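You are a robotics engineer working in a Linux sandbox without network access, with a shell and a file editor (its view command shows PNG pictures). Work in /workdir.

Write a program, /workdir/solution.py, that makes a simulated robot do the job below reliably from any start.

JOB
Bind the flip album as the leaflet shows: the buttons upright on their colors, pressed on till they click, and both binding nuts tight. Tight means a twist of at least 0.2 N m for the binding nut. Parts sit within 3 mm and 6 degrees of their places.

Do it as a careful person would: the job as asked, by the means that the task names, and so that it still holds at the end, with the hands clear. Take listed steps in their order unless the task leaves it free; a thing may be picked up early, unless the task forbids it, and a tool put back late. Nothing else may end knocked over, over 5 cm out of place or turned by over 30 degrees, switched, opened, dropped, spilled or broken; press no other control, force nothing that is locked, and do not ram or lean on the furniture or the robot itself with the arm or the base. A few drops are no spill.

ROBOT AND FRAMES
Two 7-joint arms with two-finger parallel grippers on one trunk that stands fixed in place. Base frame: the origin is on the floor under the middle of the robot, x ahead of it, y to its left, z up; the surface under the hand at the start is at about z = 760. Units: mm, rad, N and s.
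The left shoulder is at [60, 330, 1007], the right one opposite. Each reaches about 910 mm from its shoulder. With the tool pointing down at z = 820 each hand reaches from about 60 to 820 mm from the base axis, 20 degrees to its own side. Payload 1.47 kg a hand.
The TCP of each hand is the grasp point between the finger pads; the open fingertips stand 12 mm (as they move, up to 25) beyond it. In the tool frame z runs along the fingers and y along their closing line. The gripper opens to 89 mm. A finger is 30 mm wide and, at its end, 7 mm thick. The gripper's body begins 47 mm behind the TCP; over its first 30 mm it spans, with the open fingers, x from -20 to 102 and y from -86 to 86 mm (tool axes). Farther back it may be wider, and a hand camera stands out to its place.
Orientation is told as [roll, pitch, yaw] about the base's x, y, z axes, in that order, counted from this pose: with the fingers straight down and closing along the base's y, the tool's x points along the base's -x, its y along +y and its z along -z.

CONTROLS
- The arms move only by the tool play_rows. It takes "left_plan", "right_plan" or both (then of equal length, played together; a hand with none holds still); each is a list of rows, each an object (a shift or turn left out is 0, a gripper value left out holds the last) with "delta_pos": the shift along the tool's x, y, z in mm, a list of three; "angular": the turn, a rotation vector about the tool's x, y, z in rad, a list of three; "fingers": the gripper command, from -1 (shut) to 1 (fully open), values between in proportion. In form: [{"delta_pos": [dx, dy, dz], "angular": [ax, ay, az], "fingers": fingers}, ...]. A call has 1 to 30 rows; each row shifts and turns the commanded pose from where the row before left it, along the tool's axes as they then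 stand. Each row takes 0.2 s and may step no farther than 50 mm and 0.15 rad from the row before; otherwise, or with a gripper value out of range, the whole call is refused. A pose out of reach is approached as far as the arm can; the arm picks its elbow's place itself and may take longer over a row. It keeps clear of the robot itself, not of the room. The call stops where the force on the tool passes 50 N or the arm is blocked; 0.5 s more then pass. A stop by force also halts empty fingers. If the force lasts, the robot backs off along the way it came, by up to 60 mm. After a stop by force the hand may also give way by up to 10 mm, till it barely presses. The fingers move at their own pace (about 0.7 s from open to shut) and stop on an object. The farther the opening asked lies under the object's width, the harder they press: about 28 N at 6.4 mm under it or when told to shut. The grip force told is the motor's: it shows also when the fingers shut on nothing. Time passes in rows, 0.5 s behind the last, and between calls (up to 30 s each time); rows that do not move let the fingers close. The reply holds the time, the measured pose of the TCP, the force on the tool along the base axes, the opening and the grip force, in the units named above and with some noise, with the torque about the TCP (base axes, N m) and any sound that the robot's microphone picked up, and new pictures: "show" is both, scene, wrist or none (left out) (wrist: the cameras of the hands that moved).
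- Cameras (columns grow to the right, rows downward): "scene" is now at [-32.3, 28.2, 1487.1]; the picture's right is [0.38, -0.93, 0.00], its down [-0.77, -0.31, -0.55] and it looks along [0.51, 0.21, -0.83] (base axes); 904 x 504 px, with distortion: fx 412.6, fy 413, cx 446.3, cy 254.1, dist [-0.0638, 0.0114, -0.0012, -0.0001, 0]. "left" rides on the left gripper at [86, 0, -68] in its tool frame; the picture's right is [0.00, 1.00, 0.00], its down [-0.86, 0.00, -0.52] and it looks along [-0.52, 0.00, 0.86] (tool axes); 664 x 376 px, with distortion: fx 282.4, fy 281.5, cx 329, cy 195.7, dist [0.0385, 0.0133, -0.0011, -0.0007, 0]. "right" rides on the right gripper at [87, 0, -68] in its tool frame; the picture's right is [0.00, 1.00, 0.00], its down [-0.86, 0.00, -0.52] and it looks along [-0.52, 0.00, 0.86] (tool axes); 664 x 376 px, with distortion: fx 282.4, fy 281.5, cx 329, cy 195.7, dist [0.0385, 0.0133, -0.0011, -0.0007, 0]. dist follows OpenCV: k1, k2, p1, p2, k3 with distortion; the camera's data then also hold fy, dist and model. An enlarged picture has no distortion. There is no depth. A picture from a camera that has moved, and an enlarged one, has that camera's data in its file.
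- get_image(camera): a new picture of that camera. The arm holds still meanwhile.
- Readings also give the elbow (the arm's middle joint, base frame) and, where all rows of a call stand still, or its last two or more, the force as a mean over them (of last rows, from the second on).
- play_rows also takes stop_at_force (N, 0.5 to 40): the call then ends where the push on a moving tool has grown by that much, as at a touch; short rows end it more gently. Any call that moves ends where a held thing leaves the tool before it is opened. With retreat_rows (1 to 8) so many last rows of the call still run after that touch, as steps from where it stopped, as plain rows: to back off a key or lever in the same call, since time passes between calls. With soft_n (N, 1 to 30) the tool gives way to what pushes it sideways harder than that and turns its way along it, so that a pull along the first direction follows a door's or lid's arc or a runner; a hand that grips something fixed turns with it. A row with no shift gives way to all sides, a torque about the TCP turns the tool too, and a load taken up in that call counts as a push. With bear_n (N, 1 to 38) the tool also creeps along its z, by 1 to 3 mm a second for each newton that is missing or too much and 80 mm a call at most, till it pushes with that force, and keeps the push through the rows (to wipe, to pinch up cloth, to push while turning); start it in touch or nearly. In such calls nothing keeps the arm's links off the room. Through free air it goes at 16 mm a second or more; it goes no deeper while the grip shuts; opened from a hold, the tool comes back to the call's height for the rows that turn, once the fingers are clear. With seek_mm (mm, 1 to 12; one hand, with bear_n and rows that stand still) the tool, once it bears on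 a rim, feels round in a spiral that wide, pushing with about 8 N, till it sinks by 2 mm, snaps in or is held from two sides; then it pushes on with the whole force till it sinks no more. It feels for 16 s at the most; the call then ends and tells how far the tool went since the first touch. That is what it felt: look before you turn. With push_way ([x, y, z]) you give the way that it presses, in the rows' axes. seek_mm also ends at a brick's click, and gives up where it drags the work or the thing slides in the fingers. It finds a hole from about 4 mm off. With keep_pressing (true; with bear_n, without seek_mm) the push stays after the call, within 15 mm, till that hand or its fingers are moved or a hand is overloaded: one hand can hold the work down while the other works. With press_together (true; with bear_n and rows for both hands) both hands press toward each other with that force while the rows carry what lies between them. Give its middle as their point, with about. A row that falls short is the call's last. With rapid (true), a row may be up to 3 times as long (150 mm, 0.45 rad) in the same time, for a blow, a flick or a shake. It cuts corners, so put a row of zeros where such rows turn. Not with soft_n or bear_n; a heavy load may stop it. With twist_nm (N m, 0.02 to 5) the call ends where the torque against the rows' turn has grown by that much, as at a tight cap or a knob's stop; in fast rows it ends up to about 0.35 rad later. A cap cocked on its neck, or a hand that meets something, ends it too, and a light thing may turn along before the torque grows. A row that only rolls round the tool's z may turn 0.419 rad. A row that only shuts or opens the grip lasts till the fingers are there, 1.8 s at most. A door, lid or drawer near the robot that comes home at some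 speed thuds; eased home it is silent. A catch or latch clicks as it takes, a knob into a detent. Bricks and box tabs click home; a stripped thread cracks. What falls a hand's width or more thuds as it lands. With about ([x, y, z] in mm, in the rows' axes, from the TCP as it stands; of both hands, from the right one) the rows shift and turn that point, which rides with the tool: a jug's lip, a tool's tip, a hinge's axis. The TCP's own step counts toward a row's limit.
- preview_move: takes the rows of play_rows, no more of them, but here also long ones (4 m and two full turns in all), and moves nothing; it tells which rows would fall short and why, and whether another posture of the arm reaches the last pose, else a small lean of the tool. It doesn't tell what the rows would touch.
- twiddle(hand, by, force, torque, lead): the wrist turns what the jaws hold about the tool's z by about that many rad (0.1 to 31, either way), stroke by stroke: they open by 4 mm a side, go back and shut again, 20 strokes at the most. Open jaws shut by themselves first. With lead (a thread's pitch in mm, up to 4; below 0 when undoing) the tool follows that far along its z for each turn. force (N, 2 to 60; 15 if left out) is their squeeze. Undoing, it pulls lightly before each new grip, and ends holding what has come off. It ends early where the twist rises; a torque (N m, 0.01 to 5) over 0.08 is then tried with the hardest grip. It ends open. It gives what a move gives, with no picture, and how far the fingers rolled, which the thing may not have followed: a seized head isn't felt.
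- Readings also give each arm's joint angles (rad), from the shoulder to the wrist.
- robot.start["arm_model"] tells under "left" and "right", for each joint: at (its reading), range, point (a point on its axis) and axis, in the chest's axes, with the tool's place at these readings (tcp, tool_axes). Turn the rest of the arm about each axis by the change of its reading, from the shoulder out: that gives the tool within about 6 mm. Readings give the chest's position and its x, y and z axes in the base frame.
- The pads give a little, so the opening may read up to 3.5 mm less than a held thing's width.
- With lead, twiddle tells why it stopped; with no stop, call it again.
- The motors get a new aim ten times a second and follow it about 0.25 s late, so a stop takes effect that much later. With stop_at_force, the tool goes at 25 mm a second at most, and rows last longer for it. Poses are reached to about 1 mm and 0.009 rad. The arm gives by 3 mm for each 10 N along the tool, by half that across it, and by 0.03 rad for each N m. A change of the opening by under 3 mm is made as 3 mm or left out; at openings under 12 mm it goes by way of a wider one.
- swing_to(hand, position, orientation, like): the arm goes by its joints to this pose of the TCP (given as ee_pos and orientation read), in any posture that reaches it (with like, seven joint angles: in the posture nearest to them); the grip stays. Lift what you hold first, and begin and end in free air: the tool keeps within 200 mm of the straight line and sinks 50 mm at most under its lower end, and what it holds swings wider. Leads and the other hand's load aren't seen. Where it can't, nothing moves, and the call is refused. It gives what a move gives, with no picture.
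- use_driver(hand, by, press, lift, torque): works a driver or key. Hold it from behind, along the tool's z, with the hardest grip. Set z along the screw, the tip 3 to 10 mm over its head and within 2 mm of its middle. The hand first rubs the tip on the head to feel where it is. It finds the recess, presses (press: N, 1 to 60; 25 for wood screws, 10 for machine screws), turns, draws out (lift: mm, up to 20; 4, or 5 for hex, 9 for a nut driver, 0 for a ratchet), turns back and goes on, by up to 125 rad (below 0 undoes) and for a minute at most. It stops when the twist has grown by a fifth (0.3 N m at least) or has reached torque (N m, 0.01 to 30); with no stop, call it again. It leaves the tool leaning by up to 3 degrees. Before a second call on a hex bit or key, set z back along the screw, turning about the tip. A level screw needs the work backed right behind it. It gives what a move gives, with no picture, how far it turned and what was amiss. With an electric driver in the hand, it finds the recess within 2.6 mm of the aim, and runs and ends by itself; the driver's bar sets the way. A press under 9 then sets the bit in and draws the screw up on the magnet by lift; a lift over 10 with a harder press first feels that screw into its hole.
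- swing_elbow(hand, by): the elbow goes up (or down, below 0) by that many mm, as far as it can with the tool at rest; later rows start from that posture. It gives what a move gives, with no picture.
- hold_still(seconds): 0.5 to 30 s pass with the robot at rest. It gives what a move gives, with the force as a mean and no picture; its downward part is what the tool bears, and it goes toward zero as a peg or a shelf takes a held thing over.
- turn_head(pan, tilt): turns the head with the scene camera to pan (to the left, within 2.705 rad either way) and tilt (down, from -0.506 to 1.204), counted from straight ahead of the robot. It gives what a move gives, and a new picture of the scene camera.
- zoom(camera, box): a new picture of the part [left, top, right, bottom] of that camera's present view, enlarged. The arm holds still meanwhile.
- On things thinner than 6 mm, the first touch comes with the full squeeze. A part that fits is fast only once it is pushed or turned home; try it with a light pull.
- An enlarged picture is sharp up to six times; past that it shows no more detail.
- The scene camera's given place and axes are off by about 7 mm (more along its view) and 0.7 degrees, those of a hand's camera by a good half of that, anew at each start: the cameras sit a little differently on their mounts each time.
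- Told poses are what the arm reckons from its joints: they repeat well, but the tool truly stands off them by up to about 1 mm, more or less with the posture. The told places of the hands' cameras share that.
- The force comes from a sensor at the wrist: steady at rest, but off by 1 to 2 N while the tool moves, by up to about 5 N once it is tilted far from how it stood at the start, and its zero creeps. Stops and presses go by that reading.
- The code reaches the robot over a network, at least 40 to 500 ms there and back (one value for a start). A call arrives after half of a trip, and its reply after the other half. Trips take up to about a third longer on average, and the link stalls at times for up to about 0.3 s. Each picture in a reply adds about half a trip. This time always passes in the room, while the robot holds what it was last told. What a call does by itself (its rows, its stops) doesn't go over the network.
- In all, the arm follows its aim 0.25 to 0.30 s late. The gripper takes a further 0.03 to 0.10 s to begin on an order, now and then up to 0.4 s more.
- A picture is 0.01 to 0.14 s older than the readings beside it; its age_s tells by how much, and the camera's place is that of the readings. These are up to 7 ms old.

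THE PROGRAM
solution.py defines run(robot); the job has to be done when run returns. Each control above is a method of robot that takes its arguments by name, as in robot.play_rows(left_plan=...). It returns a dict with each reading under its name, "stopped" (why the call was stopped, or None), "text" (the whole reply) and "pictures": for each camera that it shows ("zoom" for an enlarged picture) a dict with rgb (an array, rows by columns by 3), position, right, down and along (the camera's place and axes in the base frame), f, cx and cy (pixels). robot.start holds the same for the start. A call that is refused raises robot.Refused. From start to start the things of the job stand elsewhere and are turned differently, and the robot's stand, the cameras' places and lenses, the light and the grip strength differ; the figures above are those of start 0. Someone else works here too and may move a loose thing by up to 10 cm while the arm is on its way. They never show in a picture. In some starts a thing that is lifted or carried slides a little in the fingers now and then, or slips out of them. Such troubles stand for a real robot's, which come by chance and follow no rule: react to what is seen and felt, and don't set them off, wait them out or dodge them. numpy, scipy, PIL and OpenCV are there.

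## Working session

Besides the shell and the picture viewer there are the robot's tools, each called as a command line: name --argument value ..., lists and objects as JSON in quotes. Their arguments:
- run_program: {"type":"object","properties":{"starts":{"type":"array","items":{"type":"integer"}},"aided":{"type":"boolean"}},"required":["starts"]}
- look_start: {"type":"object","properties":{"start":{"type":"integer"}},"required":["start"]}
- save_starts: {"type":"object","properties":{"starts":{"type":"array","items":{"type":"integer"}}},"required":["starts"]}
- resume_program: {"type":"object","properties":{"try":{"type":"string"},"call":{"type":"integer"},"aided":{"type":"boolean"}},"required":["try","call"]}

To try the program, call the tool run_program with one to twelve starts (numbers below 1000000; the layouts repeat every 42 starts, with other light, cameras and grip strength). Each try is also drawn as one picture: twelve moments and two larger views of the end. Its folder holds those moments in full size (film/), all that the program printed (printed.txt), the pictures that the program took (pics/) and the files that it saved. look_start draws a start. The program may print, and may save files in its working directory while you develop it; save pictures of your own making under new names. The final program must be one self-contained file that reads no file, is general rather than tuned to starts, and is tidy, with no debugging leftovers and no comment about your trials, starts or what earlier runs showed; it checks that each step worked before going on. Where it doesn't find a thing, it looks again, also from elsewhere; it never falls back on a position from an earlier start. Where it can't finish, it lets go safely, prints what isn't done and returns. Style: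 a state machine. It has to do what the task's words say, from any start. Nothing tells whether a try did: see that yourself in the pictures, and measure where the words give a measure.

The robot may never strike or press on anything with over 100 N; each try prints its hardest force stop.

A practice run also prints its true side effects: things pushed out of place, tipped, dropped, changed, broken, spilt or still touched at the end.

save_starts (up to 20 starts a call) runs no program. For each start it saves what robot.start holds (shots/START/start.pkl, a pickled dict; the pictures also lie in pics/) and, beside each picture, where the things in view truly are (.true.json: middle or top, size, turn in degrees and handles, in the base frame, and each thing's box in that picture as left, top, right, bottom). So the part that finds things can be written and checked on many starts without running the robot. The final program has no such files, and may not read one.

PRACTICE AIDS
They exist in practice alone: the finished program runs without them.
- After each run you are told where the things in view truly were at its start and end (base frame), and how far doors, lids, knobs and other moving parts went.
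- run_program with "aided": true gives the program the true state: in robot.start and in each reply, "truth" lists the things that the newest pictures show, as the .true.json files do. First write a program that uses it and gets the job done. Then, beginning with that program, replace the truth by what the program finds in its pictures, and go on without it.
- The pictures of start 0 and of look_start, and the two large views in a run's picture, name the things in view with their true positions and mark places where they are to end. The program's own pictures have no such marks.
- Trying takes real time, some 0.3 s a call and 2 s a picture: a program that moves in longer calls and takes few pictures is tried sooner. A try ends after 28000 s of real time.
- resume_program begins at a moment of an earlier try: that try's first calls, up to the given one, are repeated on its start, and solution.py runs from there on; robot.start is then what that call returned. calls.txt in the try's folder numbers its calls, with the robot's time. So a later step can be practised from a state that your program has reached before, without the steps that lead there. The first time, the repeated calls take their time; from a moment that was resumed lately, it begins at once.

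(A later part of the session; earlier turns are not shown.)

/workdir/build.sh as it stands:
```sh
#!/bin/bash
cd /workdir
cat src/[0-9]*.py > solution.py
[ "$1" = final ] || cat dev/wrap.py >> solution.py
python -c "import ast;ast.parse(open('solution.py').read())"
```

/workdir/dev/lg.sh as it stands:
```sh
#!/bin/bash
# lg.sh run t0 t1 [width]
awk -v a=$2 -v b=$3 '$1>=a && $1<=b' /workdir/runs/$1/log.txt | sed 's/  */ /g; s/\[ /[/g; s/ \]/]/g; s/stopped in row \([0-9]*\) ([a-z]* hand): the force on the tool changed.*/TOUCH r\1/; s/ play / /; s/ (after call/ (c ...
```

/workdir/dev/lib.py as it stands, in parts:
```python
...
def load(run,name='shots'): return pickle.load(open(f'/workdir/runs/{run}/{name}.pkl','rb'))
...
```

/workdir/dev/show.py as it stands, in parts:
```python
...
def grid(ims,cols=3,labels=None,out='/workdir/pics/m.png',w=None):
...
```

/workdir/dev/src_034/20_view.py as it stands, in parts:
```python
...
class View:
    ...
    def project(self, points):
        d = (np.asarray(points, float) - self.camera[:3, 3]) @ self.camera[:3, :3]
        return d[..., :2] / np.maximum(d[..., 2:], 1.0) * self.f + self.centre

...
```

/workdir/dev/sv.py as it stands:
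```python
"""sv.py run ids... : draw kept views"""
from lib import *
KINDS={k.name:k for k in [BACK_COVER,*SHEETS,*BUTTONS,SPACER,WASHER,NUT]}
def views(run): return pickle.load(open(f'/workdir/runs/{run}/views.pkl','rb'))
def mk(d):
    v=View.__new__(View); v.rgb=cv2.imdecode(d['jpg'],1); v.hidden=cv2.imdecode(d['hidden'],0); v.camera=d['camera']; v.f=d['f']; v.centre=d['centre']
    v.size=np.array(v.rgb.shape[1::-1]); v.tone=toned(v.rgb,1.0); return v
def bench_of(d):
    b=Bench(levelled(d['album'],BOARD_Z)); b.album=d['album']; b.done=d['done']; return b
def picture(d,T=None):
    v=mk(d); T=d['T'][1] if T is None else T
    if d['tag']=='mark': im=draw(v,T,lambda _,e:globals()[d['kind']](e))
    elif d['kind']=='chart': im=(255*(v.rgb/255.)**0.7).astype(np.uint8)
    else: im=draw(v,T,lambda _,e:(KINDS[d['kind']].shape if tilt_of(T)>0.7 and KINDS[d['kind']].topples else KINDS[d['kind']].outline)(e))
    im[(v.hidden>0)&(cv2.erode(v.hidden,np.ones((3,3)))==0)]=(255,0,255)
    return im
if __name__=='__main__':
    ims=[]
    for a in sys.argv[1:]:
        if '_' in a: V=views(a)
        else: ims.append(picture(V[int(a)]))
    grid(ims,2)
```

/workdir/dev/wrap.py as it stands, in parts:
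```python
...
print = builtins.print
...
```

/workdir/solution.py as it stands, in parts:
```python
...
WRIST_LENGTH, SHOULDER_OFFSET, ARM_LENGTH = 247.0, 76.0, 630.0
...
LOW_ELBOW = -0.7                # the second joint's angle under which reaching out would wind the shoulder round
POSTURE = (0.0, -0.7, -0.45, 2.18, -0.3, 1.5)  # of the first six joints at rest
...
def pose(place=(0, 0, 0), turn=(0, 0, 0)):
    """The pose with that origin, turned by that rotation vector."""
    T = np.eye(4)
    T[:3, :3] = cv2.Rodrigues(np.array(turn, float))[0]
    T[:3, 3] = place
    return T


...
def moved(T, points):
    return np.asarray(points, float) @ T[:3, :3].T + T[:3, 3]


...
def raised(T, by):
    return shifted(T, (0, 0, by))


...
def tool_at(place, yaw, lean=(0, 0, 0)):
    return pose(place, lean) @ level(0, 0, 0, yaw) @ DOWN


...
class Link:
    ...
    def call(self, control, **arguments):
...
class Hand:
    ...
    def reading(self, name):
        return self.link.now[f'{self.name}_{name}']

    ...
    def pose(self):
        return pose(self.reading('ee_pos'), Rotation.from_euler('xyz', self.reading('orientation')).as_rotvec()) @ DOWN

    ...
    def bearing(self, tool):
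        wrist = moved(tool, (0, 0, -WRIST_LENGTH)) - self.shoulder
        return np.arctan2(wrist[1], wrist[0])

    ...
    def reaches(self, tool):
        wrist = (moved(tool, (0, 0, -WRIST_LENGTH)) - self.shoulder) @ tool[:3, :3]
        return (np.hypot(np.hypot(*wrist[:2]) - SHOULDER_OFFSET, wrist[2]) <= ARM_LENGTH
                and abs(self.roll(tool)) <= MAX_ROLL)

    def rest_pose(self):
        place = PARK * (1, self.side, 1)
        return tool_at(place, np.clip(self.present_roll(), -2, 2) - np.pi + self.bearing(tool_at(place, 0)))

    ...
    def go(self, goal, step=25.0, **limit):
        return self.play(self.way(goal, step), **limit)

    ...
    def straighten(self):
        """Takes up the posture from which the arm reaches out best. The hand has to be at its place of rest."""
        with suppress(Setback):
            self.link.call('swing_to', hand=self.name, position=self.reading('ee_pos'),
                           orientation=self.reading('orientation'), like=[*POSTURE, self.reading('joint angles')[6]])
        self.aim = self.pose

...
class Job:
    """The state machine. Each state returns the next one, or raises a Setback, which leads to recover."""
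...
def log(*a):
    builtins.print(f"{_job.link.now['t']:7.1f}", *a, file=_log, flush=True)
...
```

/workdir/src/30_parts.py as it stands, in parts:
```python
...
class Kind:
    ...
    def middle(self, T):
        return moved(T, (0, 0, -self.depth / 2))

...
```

```bash
cd /workdir; python - <<'E'
import pickle,glob
st=pickle.load(open('shots/0/start.pkl','rb'))
m=st['arm_model']['left']
for k,v in m.items():
    if k=='joints':
        for j in v: print(j)
    else: print(k,v)
E
for s in 15 5; do echo "== $s"; dev/lg.sh 035_start$s 0 2000 230 | grep -v ' c[0-9]* ' | grep -E 'SETBACK|FLIP|RIGHTED|measure|no plan|GIVE' | cut -c1-110 | awk '{k=$0; sub(/^ *[0-9.]+ /,"",k); if(k!=p)print; p=k}' | head -48; done; grep -l preview dev/*.py
```

```text
at [0.63914, -0.3934, -0.25918, 2.04046, -0.09844, 1.48318, -2.73476]
range [[-3.05433, 3.05433], [-2.02458, 2.05949], [-3.05433, 3.05433], [-0.05236, 3.15905], [-3.05433, 3.05433], [-1.65806, 3.10669], [-3.05433, 3.05433]]
point [[60.0, 330.0, 0.0], [60.0, 330.0, 0.0], [-30.1, 397.0, 270.6], [15.5, 379.8, 290.1], [338.0, 248.9, 336.9], [338.0, 248.9, 336.9], [407.7, 218.8, 239.8]]
axis [[0.0, 0.0, -1.0], [0.5965, 0.8026, 0.0], [0.3076, -0.2286, -0.9236], [0.3865, 0.917, -0.0982], [-0.9145, 0.3949, 0.0877], [0.3964, 0.9181, -0.0004], [0.0003, 0.0003, 1.0]]
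slides [False, False, False, False, False, False, False]
tcp [407.7, 218.7, 90.0]
tool_axes [[-1.0, 0.0008, 0.0003], [0.0008, 1.0, -0.0003], [-0.0003, -0.0003, -1.0]]
== 15
 41.4 measure#4 back cover 0.77 shift [-6.04 8.75 1.18] turn [-0.01 -1.2 0.51] [575.38 180.07 781.98] yaw -0.1
 41.4 FLIP nut -0.5 1.5707963267948966
 44.3 measure#5 nut 0.91 shift [-0.74 -1.41 -0.78] tilt 0 [639.93 212.11 783.14] yaw 6.4 lean [-0.2 -0.1] 
 55.8 !! SETBACK the fingers met something over the nut
 57.8 FLIP bat button -0.37 1.5707963267948966
 60.6 measure#6 bat button 0.95 shift [-0.61 -1.1 -0.39] tilt 1 [460.67 109.9 775.47] yaw -10.5 lean [-0.1 1.3
 172.6 measure#16 pumpkin button 0.99 shift [-1.45 -0.45 1.17] tilt 18 [701.45 64.82 773.13] yaw -85.2 lean [0
 206.9 measure#17 pumpkin button 0.52 shift [9.53 -0.29 3.41] tilt 92 [668.96 228. 774.28] yaw 36.7 lean [-54.
 217.6 measure#18 pumpkin button 0.77 shift [9.01 -0.26 3.65] tilt 87 [660.59 221.84 774.87] yaw -140.1 lean [
 249.4 measure#19 pumpkin button 0.63 shift [-1.11 0.44 -1.71] tilt 88 [654.5 240.74 775.44] yaw 88.4 lean [-8
 259.3 measure#20 pumpkin button 0.63 shift [-1.03 -0.41 -1.09] tilt 88 [654.19 229.9 776.1] yaw -92.3 lean [8
 259.3 !! SETBACK the pumpkin button is not where it was seen
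 305.7 measure#28 pumpkin button 0.49 shift [-7.45 11.96 0.4] tilt 85 [635.95 -124.01 777.67] yaw 1.1 lean [-1
 316.2 measure#29 pumpkin button 0.51 shift [6.55 17.06 -4.64] tilt 91 [645.1 -124.01 772.09] yaw -88.6 lean [
 316.2 !! SETBACK the pumpkin button is not where it was seen
 346.9 measure#31 pumpkin button 0.48 shift [-15.12 -11.84 -1.14] tilt 90 [616.52 -127.19 783.] yaw -178.5 lea
 351.8 measure#32 pumpkin button 0.61 shift [-1.48 -2.1 2.12] tilt 87 [635.2 -122.32 786.47] yaw -89.3 lean [8
 351.8 !! SETBACK the pumpkin button is not where it was seen
 381.8 measure#40 pumpkin button 0.22 shift [-12.6 3.26 1.18] tilt 90 [636.86 -150.23 778.12] yaw -5.8 lean [9
 386.7 measure#41 pumpkin button 0.50 shift [-5.78 -17.38 -3.07] tilt 84 [638.45 -175.32 774.35] yaw -93.2 lea
 386.7 !! SETBACK the pumpkin button is not where it was seen
 424.9 measure#49 pumpkin button 0.39 shift [-10.22 -15.04 0.68] tilt 89 [581.49 -126.79 768.37] yaw 173.0 lea
 430.4 measure#50 pumpkin button 0.83 shift [-11.56 2.41 -21.85] tilt 89 [585.14 -104.94 745.83] yaw 89.5 lean
 430.4 !! SETBACK there is no way to pick up the pumpkin button
 490.2 measure#61 pumpkin button 0.61 shift [11.7 -2.19 9.27] tilt 179 [621.56 301.68 790.67] yaw -69.6 lean [
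 495.7 measure#62 pumpkin button 0.61 shift [4.69 7.51 7.99] tilt 178 [614.45 311.13 789.4] yaw -125.2 lean [1
 495.7 !! SETBACK the pumpkin button is not where it was seen
 512.0 measure#64 pumpkin button 0.64 shift [-0.09 14.25 8.14] tilt 177 [613.81 392.89 789.28] yaw -129.2 lean
 516.7 measure#65 pumpkin button 0.63 shift [-6.8 10.99 8.86] tilt 179 [607.01 389.75 789.99] yaw -131.3 lean 
 516.7 !! SETBACK the pumpkin button is not where it was seen
 531.0 measure#67 pumpkin button 0.60 shift [0.21 -14.09 7.81] tilt 178 [613.82 296.35 789.42] yaw -149.3 lean
 536.5 measure#68 pumpkin button 0.59 shift [8.48 -6.27 8.76] tilt 180 [622.02 303.97 790.37] yaw -25.0 lean [
 536.5 !! SETBACK the pumpkin button is not where it was seen
 552.0 measure#70 pumpkin button 0.61 shift [-10.5 -18.18 0.56] tilt 90 [609.39 361.17 786.79] yaw 0.4 lean [-
 562.0 measure#71 pumpkin button 0.61 shift [-6.51 1.37 8.98] tilt 179 [608.3 380.76 790.22] yaw 113.8 lean [-
 562.0 !! SETBACK the pumpkin button is not where it was seen
 582.3 measure#73 pumpkin button 0.61 shift [-9.56 12.09 1.87] tilt 90 [608.99 350.14 788.57] yaw 0.1 lean [-0
 587.6 measure#74 pumpkin button 0.60 shift [7.61 -8.3 8.31] tilt 179 [621.14 329.81 789.99] yaw -50.8 lean [-
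 587.6 !! SETBACK the pumpkin button is not where it was seen
 600.8 measure#76 pumpkin button 0.61 shift [0.11 -12.06 -1.12] tilt 179 [614.3 312.96 790.88] yaw -85.6 lean 
 605.3 measure#77 pumpkin button 0.61 shift [-7.36 -15.54 -0.13] tilt 179 [606.73 309.55 791.87] yaw -161.5 le
 605.3 !! SETBACK the pumpkin button is not where it was seen
 614.1 measure#79 pumpkin button 0.72 shift [-0.36 -0.53 -0.36] tilt 89 [654.19 240.76 775.9] yaw 88.3 lean [-
 649.1 measure#80 pumpkin button 0.90 shift [-0.9 -0.91 -0.82] tilt 179 [584.05 59.57 765.18] yaw -174.1 lean 
 690.7 measure#81 pumpkin button 0.76 shift [-0.7 -0.89 -0.56] tilt 88 [494.41 104.74 776.58] yaw -15.6 lean [
 723.8 measure#82 pumpkin button 0.93 shift [-1.57 -0.17 -0.88] tilt 0 [583.42 60.32 775.12] yaw 164.4 lean [-
 723.8 RIGHTED pumpkin button [583.67 60.2 775.87] yaw 164.4 lean [0. 0.]
 728.2 measure#83 bat button 0.26 shift [-8.29 9.91 -1.25] tilt 86 [680.59 201.9 769.99] yaw -174.5 lean [8.4 
== 5
 35.8 measure#4 back cover 0.81 shift [-5.91 -5.02 0.71] turn [0.57 -1.39 -0.69] [624.35 78.67 781.51] yaw -0.
 35.8 FLIP nut -0.5 1.5707963267948966
 38.8 measure#5 nut 0.86 shift [1.49 0.9 -0.21] tilt 1 [711.27 -85.62 783.88] yaw -1.6 lean [-0.4 -0.4] 
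 68.6 FLIP nut -2.0707963267948966 3.141592653589793
 71.3 measure#6 nut 0.68 shift [-0.12 -0.93 0.1] tilt 90 [553.91 3.19 778.46] yaw 123.3 lean [-78.2 -45.1] 
 71.3 no plan
 71.3 FLIP nut -0.4 0.9
 74.9 measure#7 nut 0.95 shift [0.59 0.46 0.4] tilt 0 [728.08 58.94 784.36] yaw -2.4 lean [0. -0.3] 
 104.7 FLIP pumpkin button -0.37 1.5707963267948966
 108.5 measure#8 pumpkin button 0.98 shift [3.23 0.81 1.12] tilt 24 [502.17 -193.15 773.89] yaw 67.5 lean [-0.
 133.4 measure#9 pumpkin button 0.97 shift [-0.72 -0.37 -1.08] tilt 24 [501.46 -193.52 772.81] yaw 67.5 lean [
 159.4 FLIP pumpkin button -2.0707963267948966 3.141592653589793
 162.9 measure#10 pumpkin button 0.78 shift [1.48 0.33 -1.27] tilt 88 [575.74 157.04 775.83] yaw 15.6 lean [-2
 196.2 FLIP bat button -0.37 1.5707963267948966
 199.4 measure#11 bat button 0.98 shift [2.75 1.82 -0.05] tilt 0 [755.91 -300.27 770.08] yaw -47.4 lean [0. -0
 199.4 no plan
 272.9 measure#21 pumpkin button 0.99 shift [1.97 0.16 -0.25] tilt 0 [684.75 -41.79 775.7] yaw -45.1 lean [0.3
 272.9 RIGHTED pumpkin button [684.68 -41.73 775.95] yaw -45.1 lean [0. 0.]
 279.8 measure#22 bat button 0.96 shift [1.97 0.72 -1.23] tilt 3 [755.41 -301.36 768.88] yaw -47.3 lean [-0.1 
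 310.0 measure#23 bat button 0.95 shift [0.72 -0.12 -1.07] tilt 0 [654.43 -86.34 774.93] yaw -0.3 lean [-0.3 -
 310.0 RIGHTED bat button [654.43 -86.7 775.93] yaw -0.3 lean [0. 0.]
 317.9 measure#24 nut 0.70 shift [0.73 0.5 -0.31] tilt 90 [554.18 3.57 777.04] yaw 119.0 lean [-77.6 -45.5] 
 362.5 measure#25 nut 0.97 shift [1.05 0.59 0.74] tilt 0 [565.37 79.69 784.74] yaw 64.5 lean [-0. -0.1] 
 362.5 RIGHTED nut [565.11 79.7 783.99] yaw 64.5 lean [0. 0.]
dev/phys5.py
```

```bash
cd /workdir/dev; export OMP_NUM_THREADS=1; cat > sc.py <<'E'
"""sc.py run ids: crops round the fits"""
from sv import *
ims=[]
for a in sys.argv[1:]:
    if '_' in a: V=views(a); continue
    d=V[int(a)]; v=mk(d); im=picture(d); raw=(255*(v.rgb/255.)**0.7).astype(np.uint8); k=KINDS[d['kind']]
    c=v.project(k.middle(d['T'][1])).astype(int); h=115
    for x in (raw,im): ims.append(cv2.copyMakeBorder(x,2*h,2*h,2*h,2*h,0)[c[1]+h:c[1]+3*h,c[0]+h:c[0]+3*h])
grid(ims,8)
E
python sc.py 035_start15 17 18 19 20 79 80 81 49 61 035_start5 6 10 24 035_start2 6 24 25 26
```

```text
(no output)
```

View /workdir/pics/m.png

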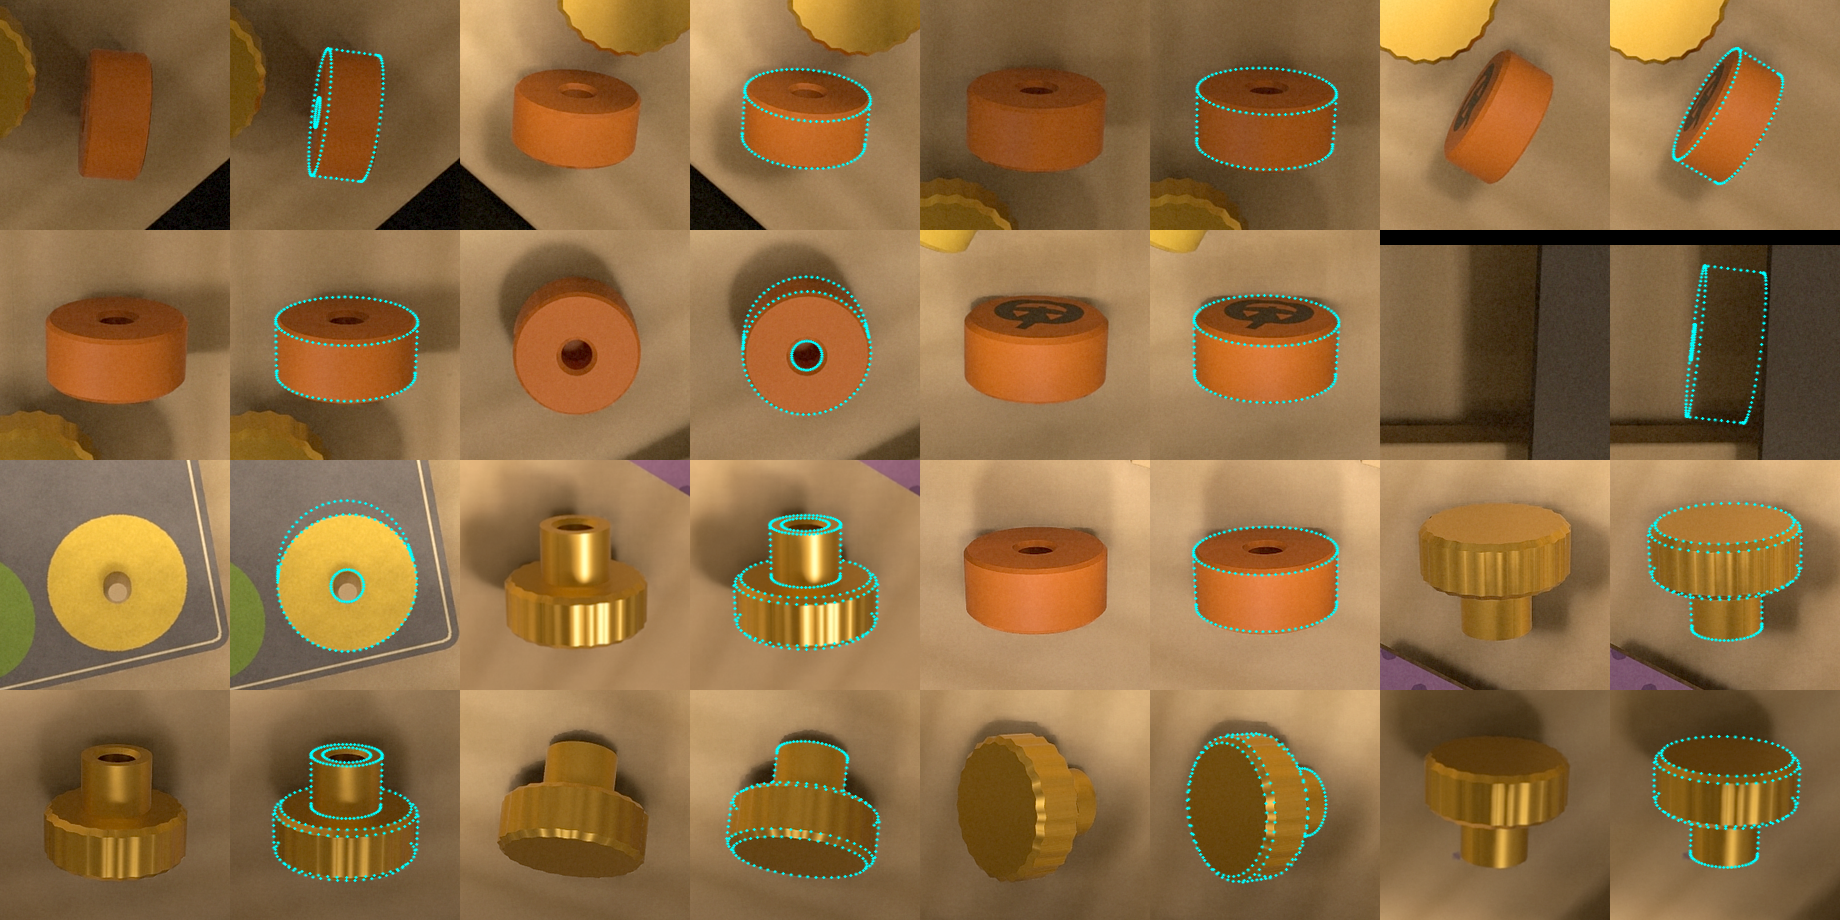

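```bash
cd /workdir; cat > dev/exp_tilt.py <<'E'

# ---- experiment: tilted poses
def _survey(self):
    hand = self.hand
    for h in self.hands:
        h.go(h.rest_pose(), 40.0); h.straighten()
    def q(): return np.round(hand.reading('joint angles'), 1)
    for x, y in ((400, 250), (400, 50), (520, 250), (520, 50), (480, -130), (650, 200), (650, 0)):
        for roll in (-2.2, -1.7, -1.2, -0.6, 0, 0.6, 1.2, 1.7, 2.2):
            place = np.array([x, y, 865.])
            up = tool_at(place, roll - np.pi + hand.bearing(tool_at(place, 0)))
            down = up @ pose(turn=(0, -0.5, 0)); T = up @ pose(turn=(0, 1.1, 0))
            if not hand.reaches(T): print(x, y, roll, 'no reach'); continue
            out = f'{x} {y} {roll} r {hand.roll(T):.1f} d {np.linalg.norm(moved(T, (0, 0, -WRIST_LENGTH)) - hand.shoulder):.0f}'
            try:
                if hand.reading('joint angles')[1] < LOW_ELBOW: self.link.call('swing_elbow', hand=hand.name, by=200)
                hand.go(raised(up, 50), 40.0)
                hand.go(T, 40.0); out += f' {q()}'
                hand.go(raised(up, 50), 40.0); out += f' back {q()[4:]}'
            except Setback as e: out += f' !! {q()}'
            log('TILT', out)
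            if abs(q()[4]) > 1.2 or abs(q()[0]) > 1.8 or '!!' in out:
                with suppress(Setback): hand.go(raised(hand.aim, 150), 40.0)
                with suppress(Setback):
                    self.link.call('swing_to', hand=hand.name, position=[330, 540, 1060], orientation=[0, 0, 3.14], like=[*POSTURE, 0])
                hand.aim = hand.pose
Job.survey = _survey
E
./build.sh; cat dev/exp_tilt.py >> solution.py; sed -i 's/print(x, y, roll, .no reach.)/log("TILT", x, y, roll, "no reach")/' solution.py
```

```text
(no output)
```

run_program --starts '[5]' --aided true

```text
start 5: the program ran to its end; ended at 400 s after 166 calls; force stops 0; side effects: none; picture: runs/036_start5/film.png
truly, at the start (base frame, mm): spacer strip middle [537.0, -240.0, 778.0], turned -90.0 degrees; green album page middle [573.0, 245.0, 779.0], turned -90.0 degrees; spacer strip middle [581.0, -240.0, 778.0], turned -90.0 degrees; cream album page middle [677.0, 400.0, 779.0], turned -90.0 degrees; spacer strip middle [625.0, -240.0, 778.0], turned -90.0 degrees; purple album page middle [573.0, -85.0, 779.0], turned -90.0 degrees; spacer strip middle [669.0, -240.0, 778.0], turned -90.0 degrees; orange album page middle [573.0, 400.0, 779.0], turned -90.0 degrees; spacer strip middle [713.0, -240.0, 778.0], turned -90.0 degrees; album front cover middle [677.0, 245.0, 778.0], turned -90.0 degrees; washer middle [545.0, 110.0, 776.0], turned -90.0 degrees; washer middle [545.0, 50.0, 776.0], turned -90.0 degrees; pumpkin button middle [503.0, -193.0, 768.0], turned -24.0 degrees; ghost button middle [725.0, 3.0, 771.0], turned 40.0 degrees; cat button middle [632.0, -36.0, 771.0], turned -51.0 degrees; bat button middle [755.0, -300.0, 765.0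], turned -137.0 degrees
truly, at the end (base frame, mm): spacer strip middle [537.0, -240.0, 778.0], turned -90.0 degrees; green album page middle [573.0, 245.0, 779.0], turned -90.0 degrees; spacer strip middle [581.0, -240.0, 778.0], turned -90.0 degrees; cream album page middle [677.0, 400.0, 779.0], turned -90.0 degrees; spacer strip middle [625.0, -240.0, 778.0], turned -90.0 degrees; purple album page middle [573.0, -85.0, 779.0], turned -90.0 degrees; spacer strip middle [669.0, -240.0, 778.0], turned -90.0 degrees; orange album page middle [573.0, 400.0, 779.0], turned -90.0 degrees; spacer strip middle [713.0, -240.0, 778.0], turned -90.0 degrees; album front cover middle [677.0, 245.0, 778.0], turned -90.0 degrees; washer middle [545.0, 110.0, 776.0], turned -90.0 degrees; washer middle [545.0, 50.0, 776.0], turned -90.0 degrees; pumpkin button middle [503.0, -193.0, 768.0], turned -24.0 degrees; ghost button middle [725.0, 3.0, 771.0], turned 40.0 degrees; cat button middle [632.0, -36.0, 771.0], turned -51.0 degrees; bat button middle [755.0, -300.0, 765.0], turned -137.0 degrees
```

```bash
cd /workdir; grep TILT runs/036_start5/log.txt | sed 's/  */ /g; s/\[ /[/g; s/ \]/]/g' | cut -d' ' -f4-
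```

```text
400 250 -2.2 r -2.6 d 512 [2. -0.9 -2. 2. -0. 1.6 -2.2] back [-0.5 1. -1.8]
400 250 -1.7 r -2.2 d 437 [1.6 -0.9 -1.8 2.3 0.1 1.1 -2.1] back [-0.4 1. -1.4]
400 250 -1.2 r -1.9 d 340 [1.2 -1. -1.7 2.7 0.1 0.6 -1.8] back [-0.3 1. -1.]
400 250 -0.6 r -1.2 d 211 [1.1 -1.1 -1.8 3.1 -0.3 -0.2 -1.4] back [-0.2 1. -0.4]
400 250 0 r 0.0 d 133 [1. -1. -1.4 3.1 -2.9 0.6 1.9] back [-0.5 1.1 0.4]
400 250 0.6 r 1.2 d 211 [0.7 -0.3 -0.1 3. -1.8 0.9 2.6] back [-0.4 1. 0.9]
400 250 1.2 r 1.9 d 340 [0.9 0. -0. 2.6 -1.2 1.3 2.6] back [-0.3 1. 1.4]
400 250 1.7 r 2.2 d 437 [0.9 0.3 -0.1 2.3 -0.8 1.5 2.6] back [-0.2 1. 1.9]
400 250 2.2 r 2.6 d 512 [0.8 0.5 -0.2 1.9 -0.4 1.7 2.7] back [-0.2 1. 2.3]
400 50 -2.2 r -2.5 d 598 [0.8 0.8 -0.6 1.5 0.9 2.1 -2.9] back [-0.1 0.9 -2.2]
400 50 -1.7 r -2.1 d 518 [0.9 0.6 -0.8 1.9 1.1 1.8 -2.7] back [-0.1 0.9 -1.6]
400 50 -1.2 r -1.7 d 416 [2.1 -0.8 -1.8 2.4 0.5 0.6 -2.1] back [-0.1 0.9 -1.1]
400 50 -0.6 r -1.0 d 289 [2. -1.1 -1.8 2.8 -0.2 -0.3 -1.3] back [-0.1 0.9 -0.6]
400 50 0 r 0.0 d 222 [0.4 0.4 0.3 2.9 0.1 -1.2 -0.1] back [-0. 0.9 0.]
400 50 0.6 r 1.0 d 289 [1. -0. 0. 2.7 -2. 0.8 2.6] back [-0. 0.9 0.6]
400 50 1.2 r 1.7 d 416 [1.3 0.2 -0.2 2.3 -1.2 1.2 2.5] back [-0. 0.9 1.2]
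400 50 1.7 r 2.1 d 518 [1.3 0.5 -0.3 2. -0.8 1.5 2.5] back [-0. 0.9 1.7]
400 50 2.2 r 2.5 d 598 [1.2 0.8 -0.3 1.5 -0.4 1.8 2.5] back [-0. 0.9 2.2]
520 250 -2.2 r -2.5 d 623 [0.1 0.9 -0.3 1.3 0.7 2. -2.7] back [0. 0.9 -2.2]
520 250 -1.7 r -2.1 d 542 [0.2 0.6 -0.5 1.8 1. 1.7 -2.6] back [0. 1. -1.7]
520 250 -1.2 r -1.7 d 439 [0.4 0.4 -0.7 2.2 1.4 1.4 -2.5] back [0. 0.9 -1.2]
520 250 -0.6 r -1.0 d 313 [1.1 0.1 -1.2 2.6 2. 0.9 -2.6] back [0. 1. -0.6]
520 250 0 r 0.0 d 249 [-0. 0.4 0.2 2.8 0. -1.2 -0.1] back [0. 1. -0.]
520 250 0.6 r 1.0 d 313 [0.4 0. 0. 2.6 -2. 0.8 2.6] back [0. 1. 0.6]
520 250 1.2 r 1.7 d 439 [0.7 0.3 -0.1 2.3 -1.2 1.2 2.5] back [0. 1. 1.2]
520 250 1.7 r 2.1 d 542 [0.8 0.6 -0.2 1.8 -0.8 1.5 2.5] back [0. 0.9 1.7]
520 250 2.2 r 2.5 d 623 [0.7 0.8 -0.3 1.4 -0.5 1.8 2.5] back [0. 1. 2.2]
520 50 -2.2 no reach
520 50 -1.7 r -2.1 d 608 [-0.1 0.8 0.3 1.5 0.7 1.5 -2.3] back [-0.1 1. -1.7]
520 50 -1.2 r -1.6 d 503 [-0.1 0.5 0.3 2. 1.2 1.1 -2.4] back [-0. 1. -1.2]
520 50 -0.6 r -0.9 d 379 [0.1 0.2 0.3 2.4 2. 0.7 -2.6] back [-0. 1. -0.6]
520 50 0 r 0.0 d 320 [0.6 0.5 -0.1 2.6 -0. -1. 0.] back [-0. 1. 0.]
520 50 0.6 r 0.9 d 379 [0.9 0.2 -0.2 2.4 -2. 0.7 2.6] back [-0. 1. 0.6]
520 50 1.2 r 1.6 d 503 [1.2 0.5 -0.3 2. -1.2 1.1 2.4] back [0. 1. 1.2]
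520 50 1.7 r 2.1 d 608 [1.2 0.8 -0.3 1.5 -0.7 1.5 2.3] back [0.1 1. 1.7]
520 50 2.2 no reach
480 -130 -2.2 no reach
480 -130 -1.7 r -2.0 d 688 [0.2 1.2 0.7 1. 0.4 1.5 -2.] back [-0.3 1.2 -1.6]
480 -130 -1.2 r -1.6 d 581 [-0.1 0.9 0.8 1.7 0.7 0.8 -2.] back [-0.2 1.2 -1.1]
480 -130 -0.6 r -0.9 d 459 [-0.4 1.2 1.4 2.1 0.8 -0.2 -2.] back [-0.1 1.2 -0.5]
480 -130 0 r 0.0 d 404 [0.9 0.6 -0.1 2.3 -0. -0.8 0.1] back [-0.1 1.2 0.]
480 -130 0.6 r 0.9 d 459 [1.7 0.6 -0.9 2. -1.8 0.3 2.6] back [0. 1.2 0.6]
480 -130 1.2 r 1.6 d 581 [1.6 0.8 -0.6 1.7 -0.9 1. 2.1] back [0.1 1.2 1.1]
480 -130 1.7 r 2.0 d 688 [1.4 1.1 -0.5 1. -0.5 1.6 2.1] back [0.1 1.2 1.6]
480 -130 2.2 no reach
650 200 -2.2 no reach
650 200 -1.7 r -2.0 d 670 [-0.3 1. 0.4 1.2 0.7 1.6 -2.2] back [-0. 1.1 -1.7]
650 200 -1.2 r -1.6 d 564 [-0.4 0.6 0.3 1.8 1.1 1.1 -2.2] back [0. 1.1 -1.2]
650 200 -0.6 r -0.9 d 441 [-0.3 0.4 0.4 2.1 1.9 0.6 -2.5] back [0. 1.1 -0.6]
650 200 0 r 0.0 d 385 [0. 0.6 0.3 2.4 0.1 -0.9 -0.2] back [0.2 1.1 -0.1]
650 200 0.6 r 0.9 d 441 [1.5 1.2 -1.3 2.3 -0.4 -0.2 1.6] back [0.2 1.1 0.5]
650 200 1.2 r 1.6 d 564 [1.3 0.9 -0.9 1.8 -0.6 0.8 2.] back [0.2 1.1 1.1]
650 200 1.7 r 2.0 d 670 [1. 1.1 -0.8 1.2 -0.3 1.5 2.] back [0.3 1.1 1.5]
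650 200 2.2 no reach
650 0 -2.2 no reach
650 0 -1.7 no reach
650 0 -1.2 r -1.5 d 631 [-0.2 0.9 0.6 1.5 0.8 0.9 -2.] back [-0.1 1.3 -1.2]
650 0 -0.6 r -0.8 d 511 [-0.5 1.1 1.2 1.9 1.1 -0.1 -2.2] back [0. 1.3 -0.6]
650 0 0 r 0.0 d 457 [0.4 0.7 0.2 2.1 0.1 -0.7 -0.2] back [0.1 1.3 -0.1]
650 0 0.6 r 0.8 d 511 [1.6 1.1 -1.2 2. -0.2 -0.1 1.4] back [0.2 1.3 0.5]
650 0 1.2 r 1.5 d 631 [1.4 1. -0.9 1.5 -0.5 0.9 1.9] back [0.2 1.3 1.1]
650 0 1.7 no reach
650 0 2.2 no reach
```

```bash
cd /workdir; dev/lg.sh 035_start15 724 2000 230 | grep -E 'RIGHTED|measure|GIVE' | awk '{printf "%s %s %s t%s | ", $2,$3,($3=="nut"?$4:$5),($3=="nut"?$10:$11)}' | sed 's/measure//g'; echo; python - <<'E'
import pickle
for r in ('035_start15','035_start5','035_start2'):
    V=pickle.load(open(f'/workdir/runs/{r}/views.pkl','rb'))
    print(r,[i for i,d in enumerate(V) if d['kind']=='chart'][:60])
E
dev/lg.sh 035_start15 60 170 230 | grep -E 'FORGET'; dev/lg.sh 035_start5 60 270 230 | grep -E 'FORGET'
```

```text
#83 bat 0.26 t86 | #84 bat 0.41 t84 | #86 bat 0.29 t87 | #87 bat 0.35 t82 | #89 bat 0.66 t92 | #90 bat 0.79 t92 | #91 bat 0.71 t88 | #92 bat 0.91 t179 | #93 bat 0.77 t88 | #94 bat 0.97 t1 | RIGHTED bat [593.97 t[0. | #95 nut 0.29 t11 | #96 nut 0.44 t83 | #98 nut 0.77 t0 | RIGHTED nut [642.94 t[0. | #99 nut 0.81 t180 | #105 nut 0.74 t180 | #116 nut 0.46 t55 | #117 nut 0.48 t19 | #119 nut 0.48 t55 | #120 nut 0.45 t1 | #122 nut 0.45 t2 | #123 nut 0.45 t17 | #125 nut 0.48 t17 | #126 nut 0.46 t0 | #143 nut 0.85 t180 | #149 nut 0.77 t180 | #160 nut 0.43 t1 | #161 nut 0.44 t1 | #163 nut 0.46 t56 | #164 nut 0.45 t0 | #166 nut 0.44 t17 | #167 nut 0.45 t0 | GIVE_UP step (c t | 
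035_start15 [0, 1, 2, 3, 7, 8, 9, 10, 11, 12, 13, 14, 15, 21, 22, 23, 24, 25, 26, 27, 30, 33, 34, 35, 36, 37, 38, 39, 42, 43, 44, 45, 46, 47, 48, 51, 52, 53, 54, 55, 56, 57, 58, 59, 60, 63, 66, 69, 72, 75, 78, 85, 88, 97, 100, 101, 102, 103, 104, 106]
035_start5 [0, 1, 2, 3, 12, 13, 14, 15, 16, 17, 18, 19, 20]
035_start2 [0, 1, 2, 3, 10, 11, 12, 13, 14, 15, 16, 17, 18]
 91.1 FORGET nut [639.96 211.84 774.89] 0.0 [64.58 31.51]
 91.1 FORGET pumpkin button [701.26 65.32 767.27] 164.0 [126.23 -114.88]
 91.1 FORGET nut [720.61 -35.93 774.75] 179.0 [145.82 -216.08]
 91.1 FORGET bat button [518.69 117.1 776.97] 90.0 [-56.46 -63.54]
 199.4 FORGET bat button [755.91 -300.27 765.08] 0.0 [132.99 -378.65]
 199.4 FORGET nut [558.18 -4.21 777.25] 90.0 [-65.85 -83.33]
 199.4 FORGET nut [709.3 73.57 776.34] 52.0 [84.99 -4.99]
 199.4 FORGET pumpkin button [683.89 -41.35 771.] 180.0 [60. -120.]
```

```bash
cd /workdir; dev/lg.sh 035_start15 880 1080 230 | grep -v ' c[0-9]* ' | grep -vE 'RECOVER|CHOOSE' | cut -c1-150 | tail -42; cd dev;  python sc.py 035_start15 89 90 91 92 93 99 105 116
```

```text
 948.4 sightings#100 0 of 1 missing ['nut']
 957.3 sightings#101 1 of 1 missing []
 957.3 nut 0.77 [151.4 -216.5 -5.72] yaw 49.5 lean [-177.2 27.8] tilt 179
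 957.3 LOOK step 17 (c 350)
 969.2 measure#105 nut 0.74 shift [0.2 0.54 -0.32] tilt 180 [726.38 -35.92 759.96] yaw -142.4 lean [-95.6 152.4] 
 969.2 !! SETBACK there is no way to pick up the nut
 969.2 SEARCH step 17 (c 352)
 976.5 sightings#106 0 of 1 missing ['nut']
 985.0 sightings#107 0 of 1 missing ['nut']
 999.0 sightings#111 0 of 1 missing ['nut']
 1002.0 sightings#112 0 of 1 missing ['nut']
 1004.8 sightings#113 0 of 1 missing ['nut']
 1007.9 sightings#114 0 of 1 missing ['nut']
 1011.3 sightings#115 1 of 1 missing []
 1011.3 nut 0.71 [37.67 118.47 12.62] yaw -107.6 lean [50.1 -13.5] tilt 52
 1011.3 LOOK step 17 (c 372)
 1015.5 measure#116 nut 0.46 shift [-1.71 1.4 -0.71] tilt 55 [614.06 299.74 777.48] yaw -85.6 lean [55. 4.9] 
 1020.4 measure#117 nut 0.48 shift [-0.55 -2.83 -3.32] tilt 19 [611.68 302.81 778.26] yaw -5.2 lean [0.4 -18.6] 
 1020.4 !! SETBACK the nut is not where it was seen
 1020.4 SEARCH step 17 (c 376)
 1025.5 sightings#118 1 of 1 missing []
 1025.5 nut 0.71 [38.4 127.03 14.98] yaw 91.2 lean [-49.2 -0.4] tilt 49
 1025.5 LOOK step 17 (c 378)
 1029.1 measure#119 nut 0.48 shift [0.39 -1.55 -3.47] tilt 55 [613.87 306.45 776.75] yaw 92.0 lean [-55.1 -4.2] 
 1033.3 measure#120 nut 0.45 shift [-1.54 3.29 -2.31] tilt 1 [612.61 303.93 781.78] yaw -4.4 lean [-0.1 0.6] 
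 1033.3 !! SETBACK the nut is not where it was seen
 1033.3 SEARCH step 17 (c 382)
 1042.7 sightings#121 1 of 1 missing []
 1042.7 nut 0.71 [38.07 203.9 6.69] yaw -85.9 lean [79.7 3.] tilt 80
 1042.7 LOOK step 17 (c 385)
 1046.8 measure#122 nut 0.45 shift [0.49 -6.5 -0.3] tilt 2 [614.05 386.34 779.79] yaw -0.3 lean [1.9 0.] 
 1051.8 measure#123 nut 0.45 shift [0.84 -7.09 -2.85] tilt 17 [611.74 386.22 776.85] yaw 5.7 lean [-1.1 -17.1] 
 1051.8 !! SETBACK the nut is not where it was seen
 1051.8 SEARCH step 17 (c 389)
 1057.2 sightings#124 1 of 1 missing []
 1057.2 nut 0.70 [37.55 210.75 13.96] yaw 102.6 lean [-49.5 -8.] tilt 50
 1057.2 LOOK step 17 (c 391)
 1061.4 measure#125 nut 0.48 shift [-0.2 2.84 -5.45] tilt 17 [614.06 384.52 777.35] yaw 5.7 lean [17.1 -1.3] 
 1065.6 measure#126 nut 0.46 shift [-1.51 3.24 -2.19] tilt 0 [613. 387.61 781.] yaw -4.8 lean [-0.2 0.4] 
 1065.6 !! SETBACK the nut is not where it was seen
 1065.6 SEARCH step 17 (c 395)
 1075.1 sightings#127 0 of 1 missing ['nut']
```

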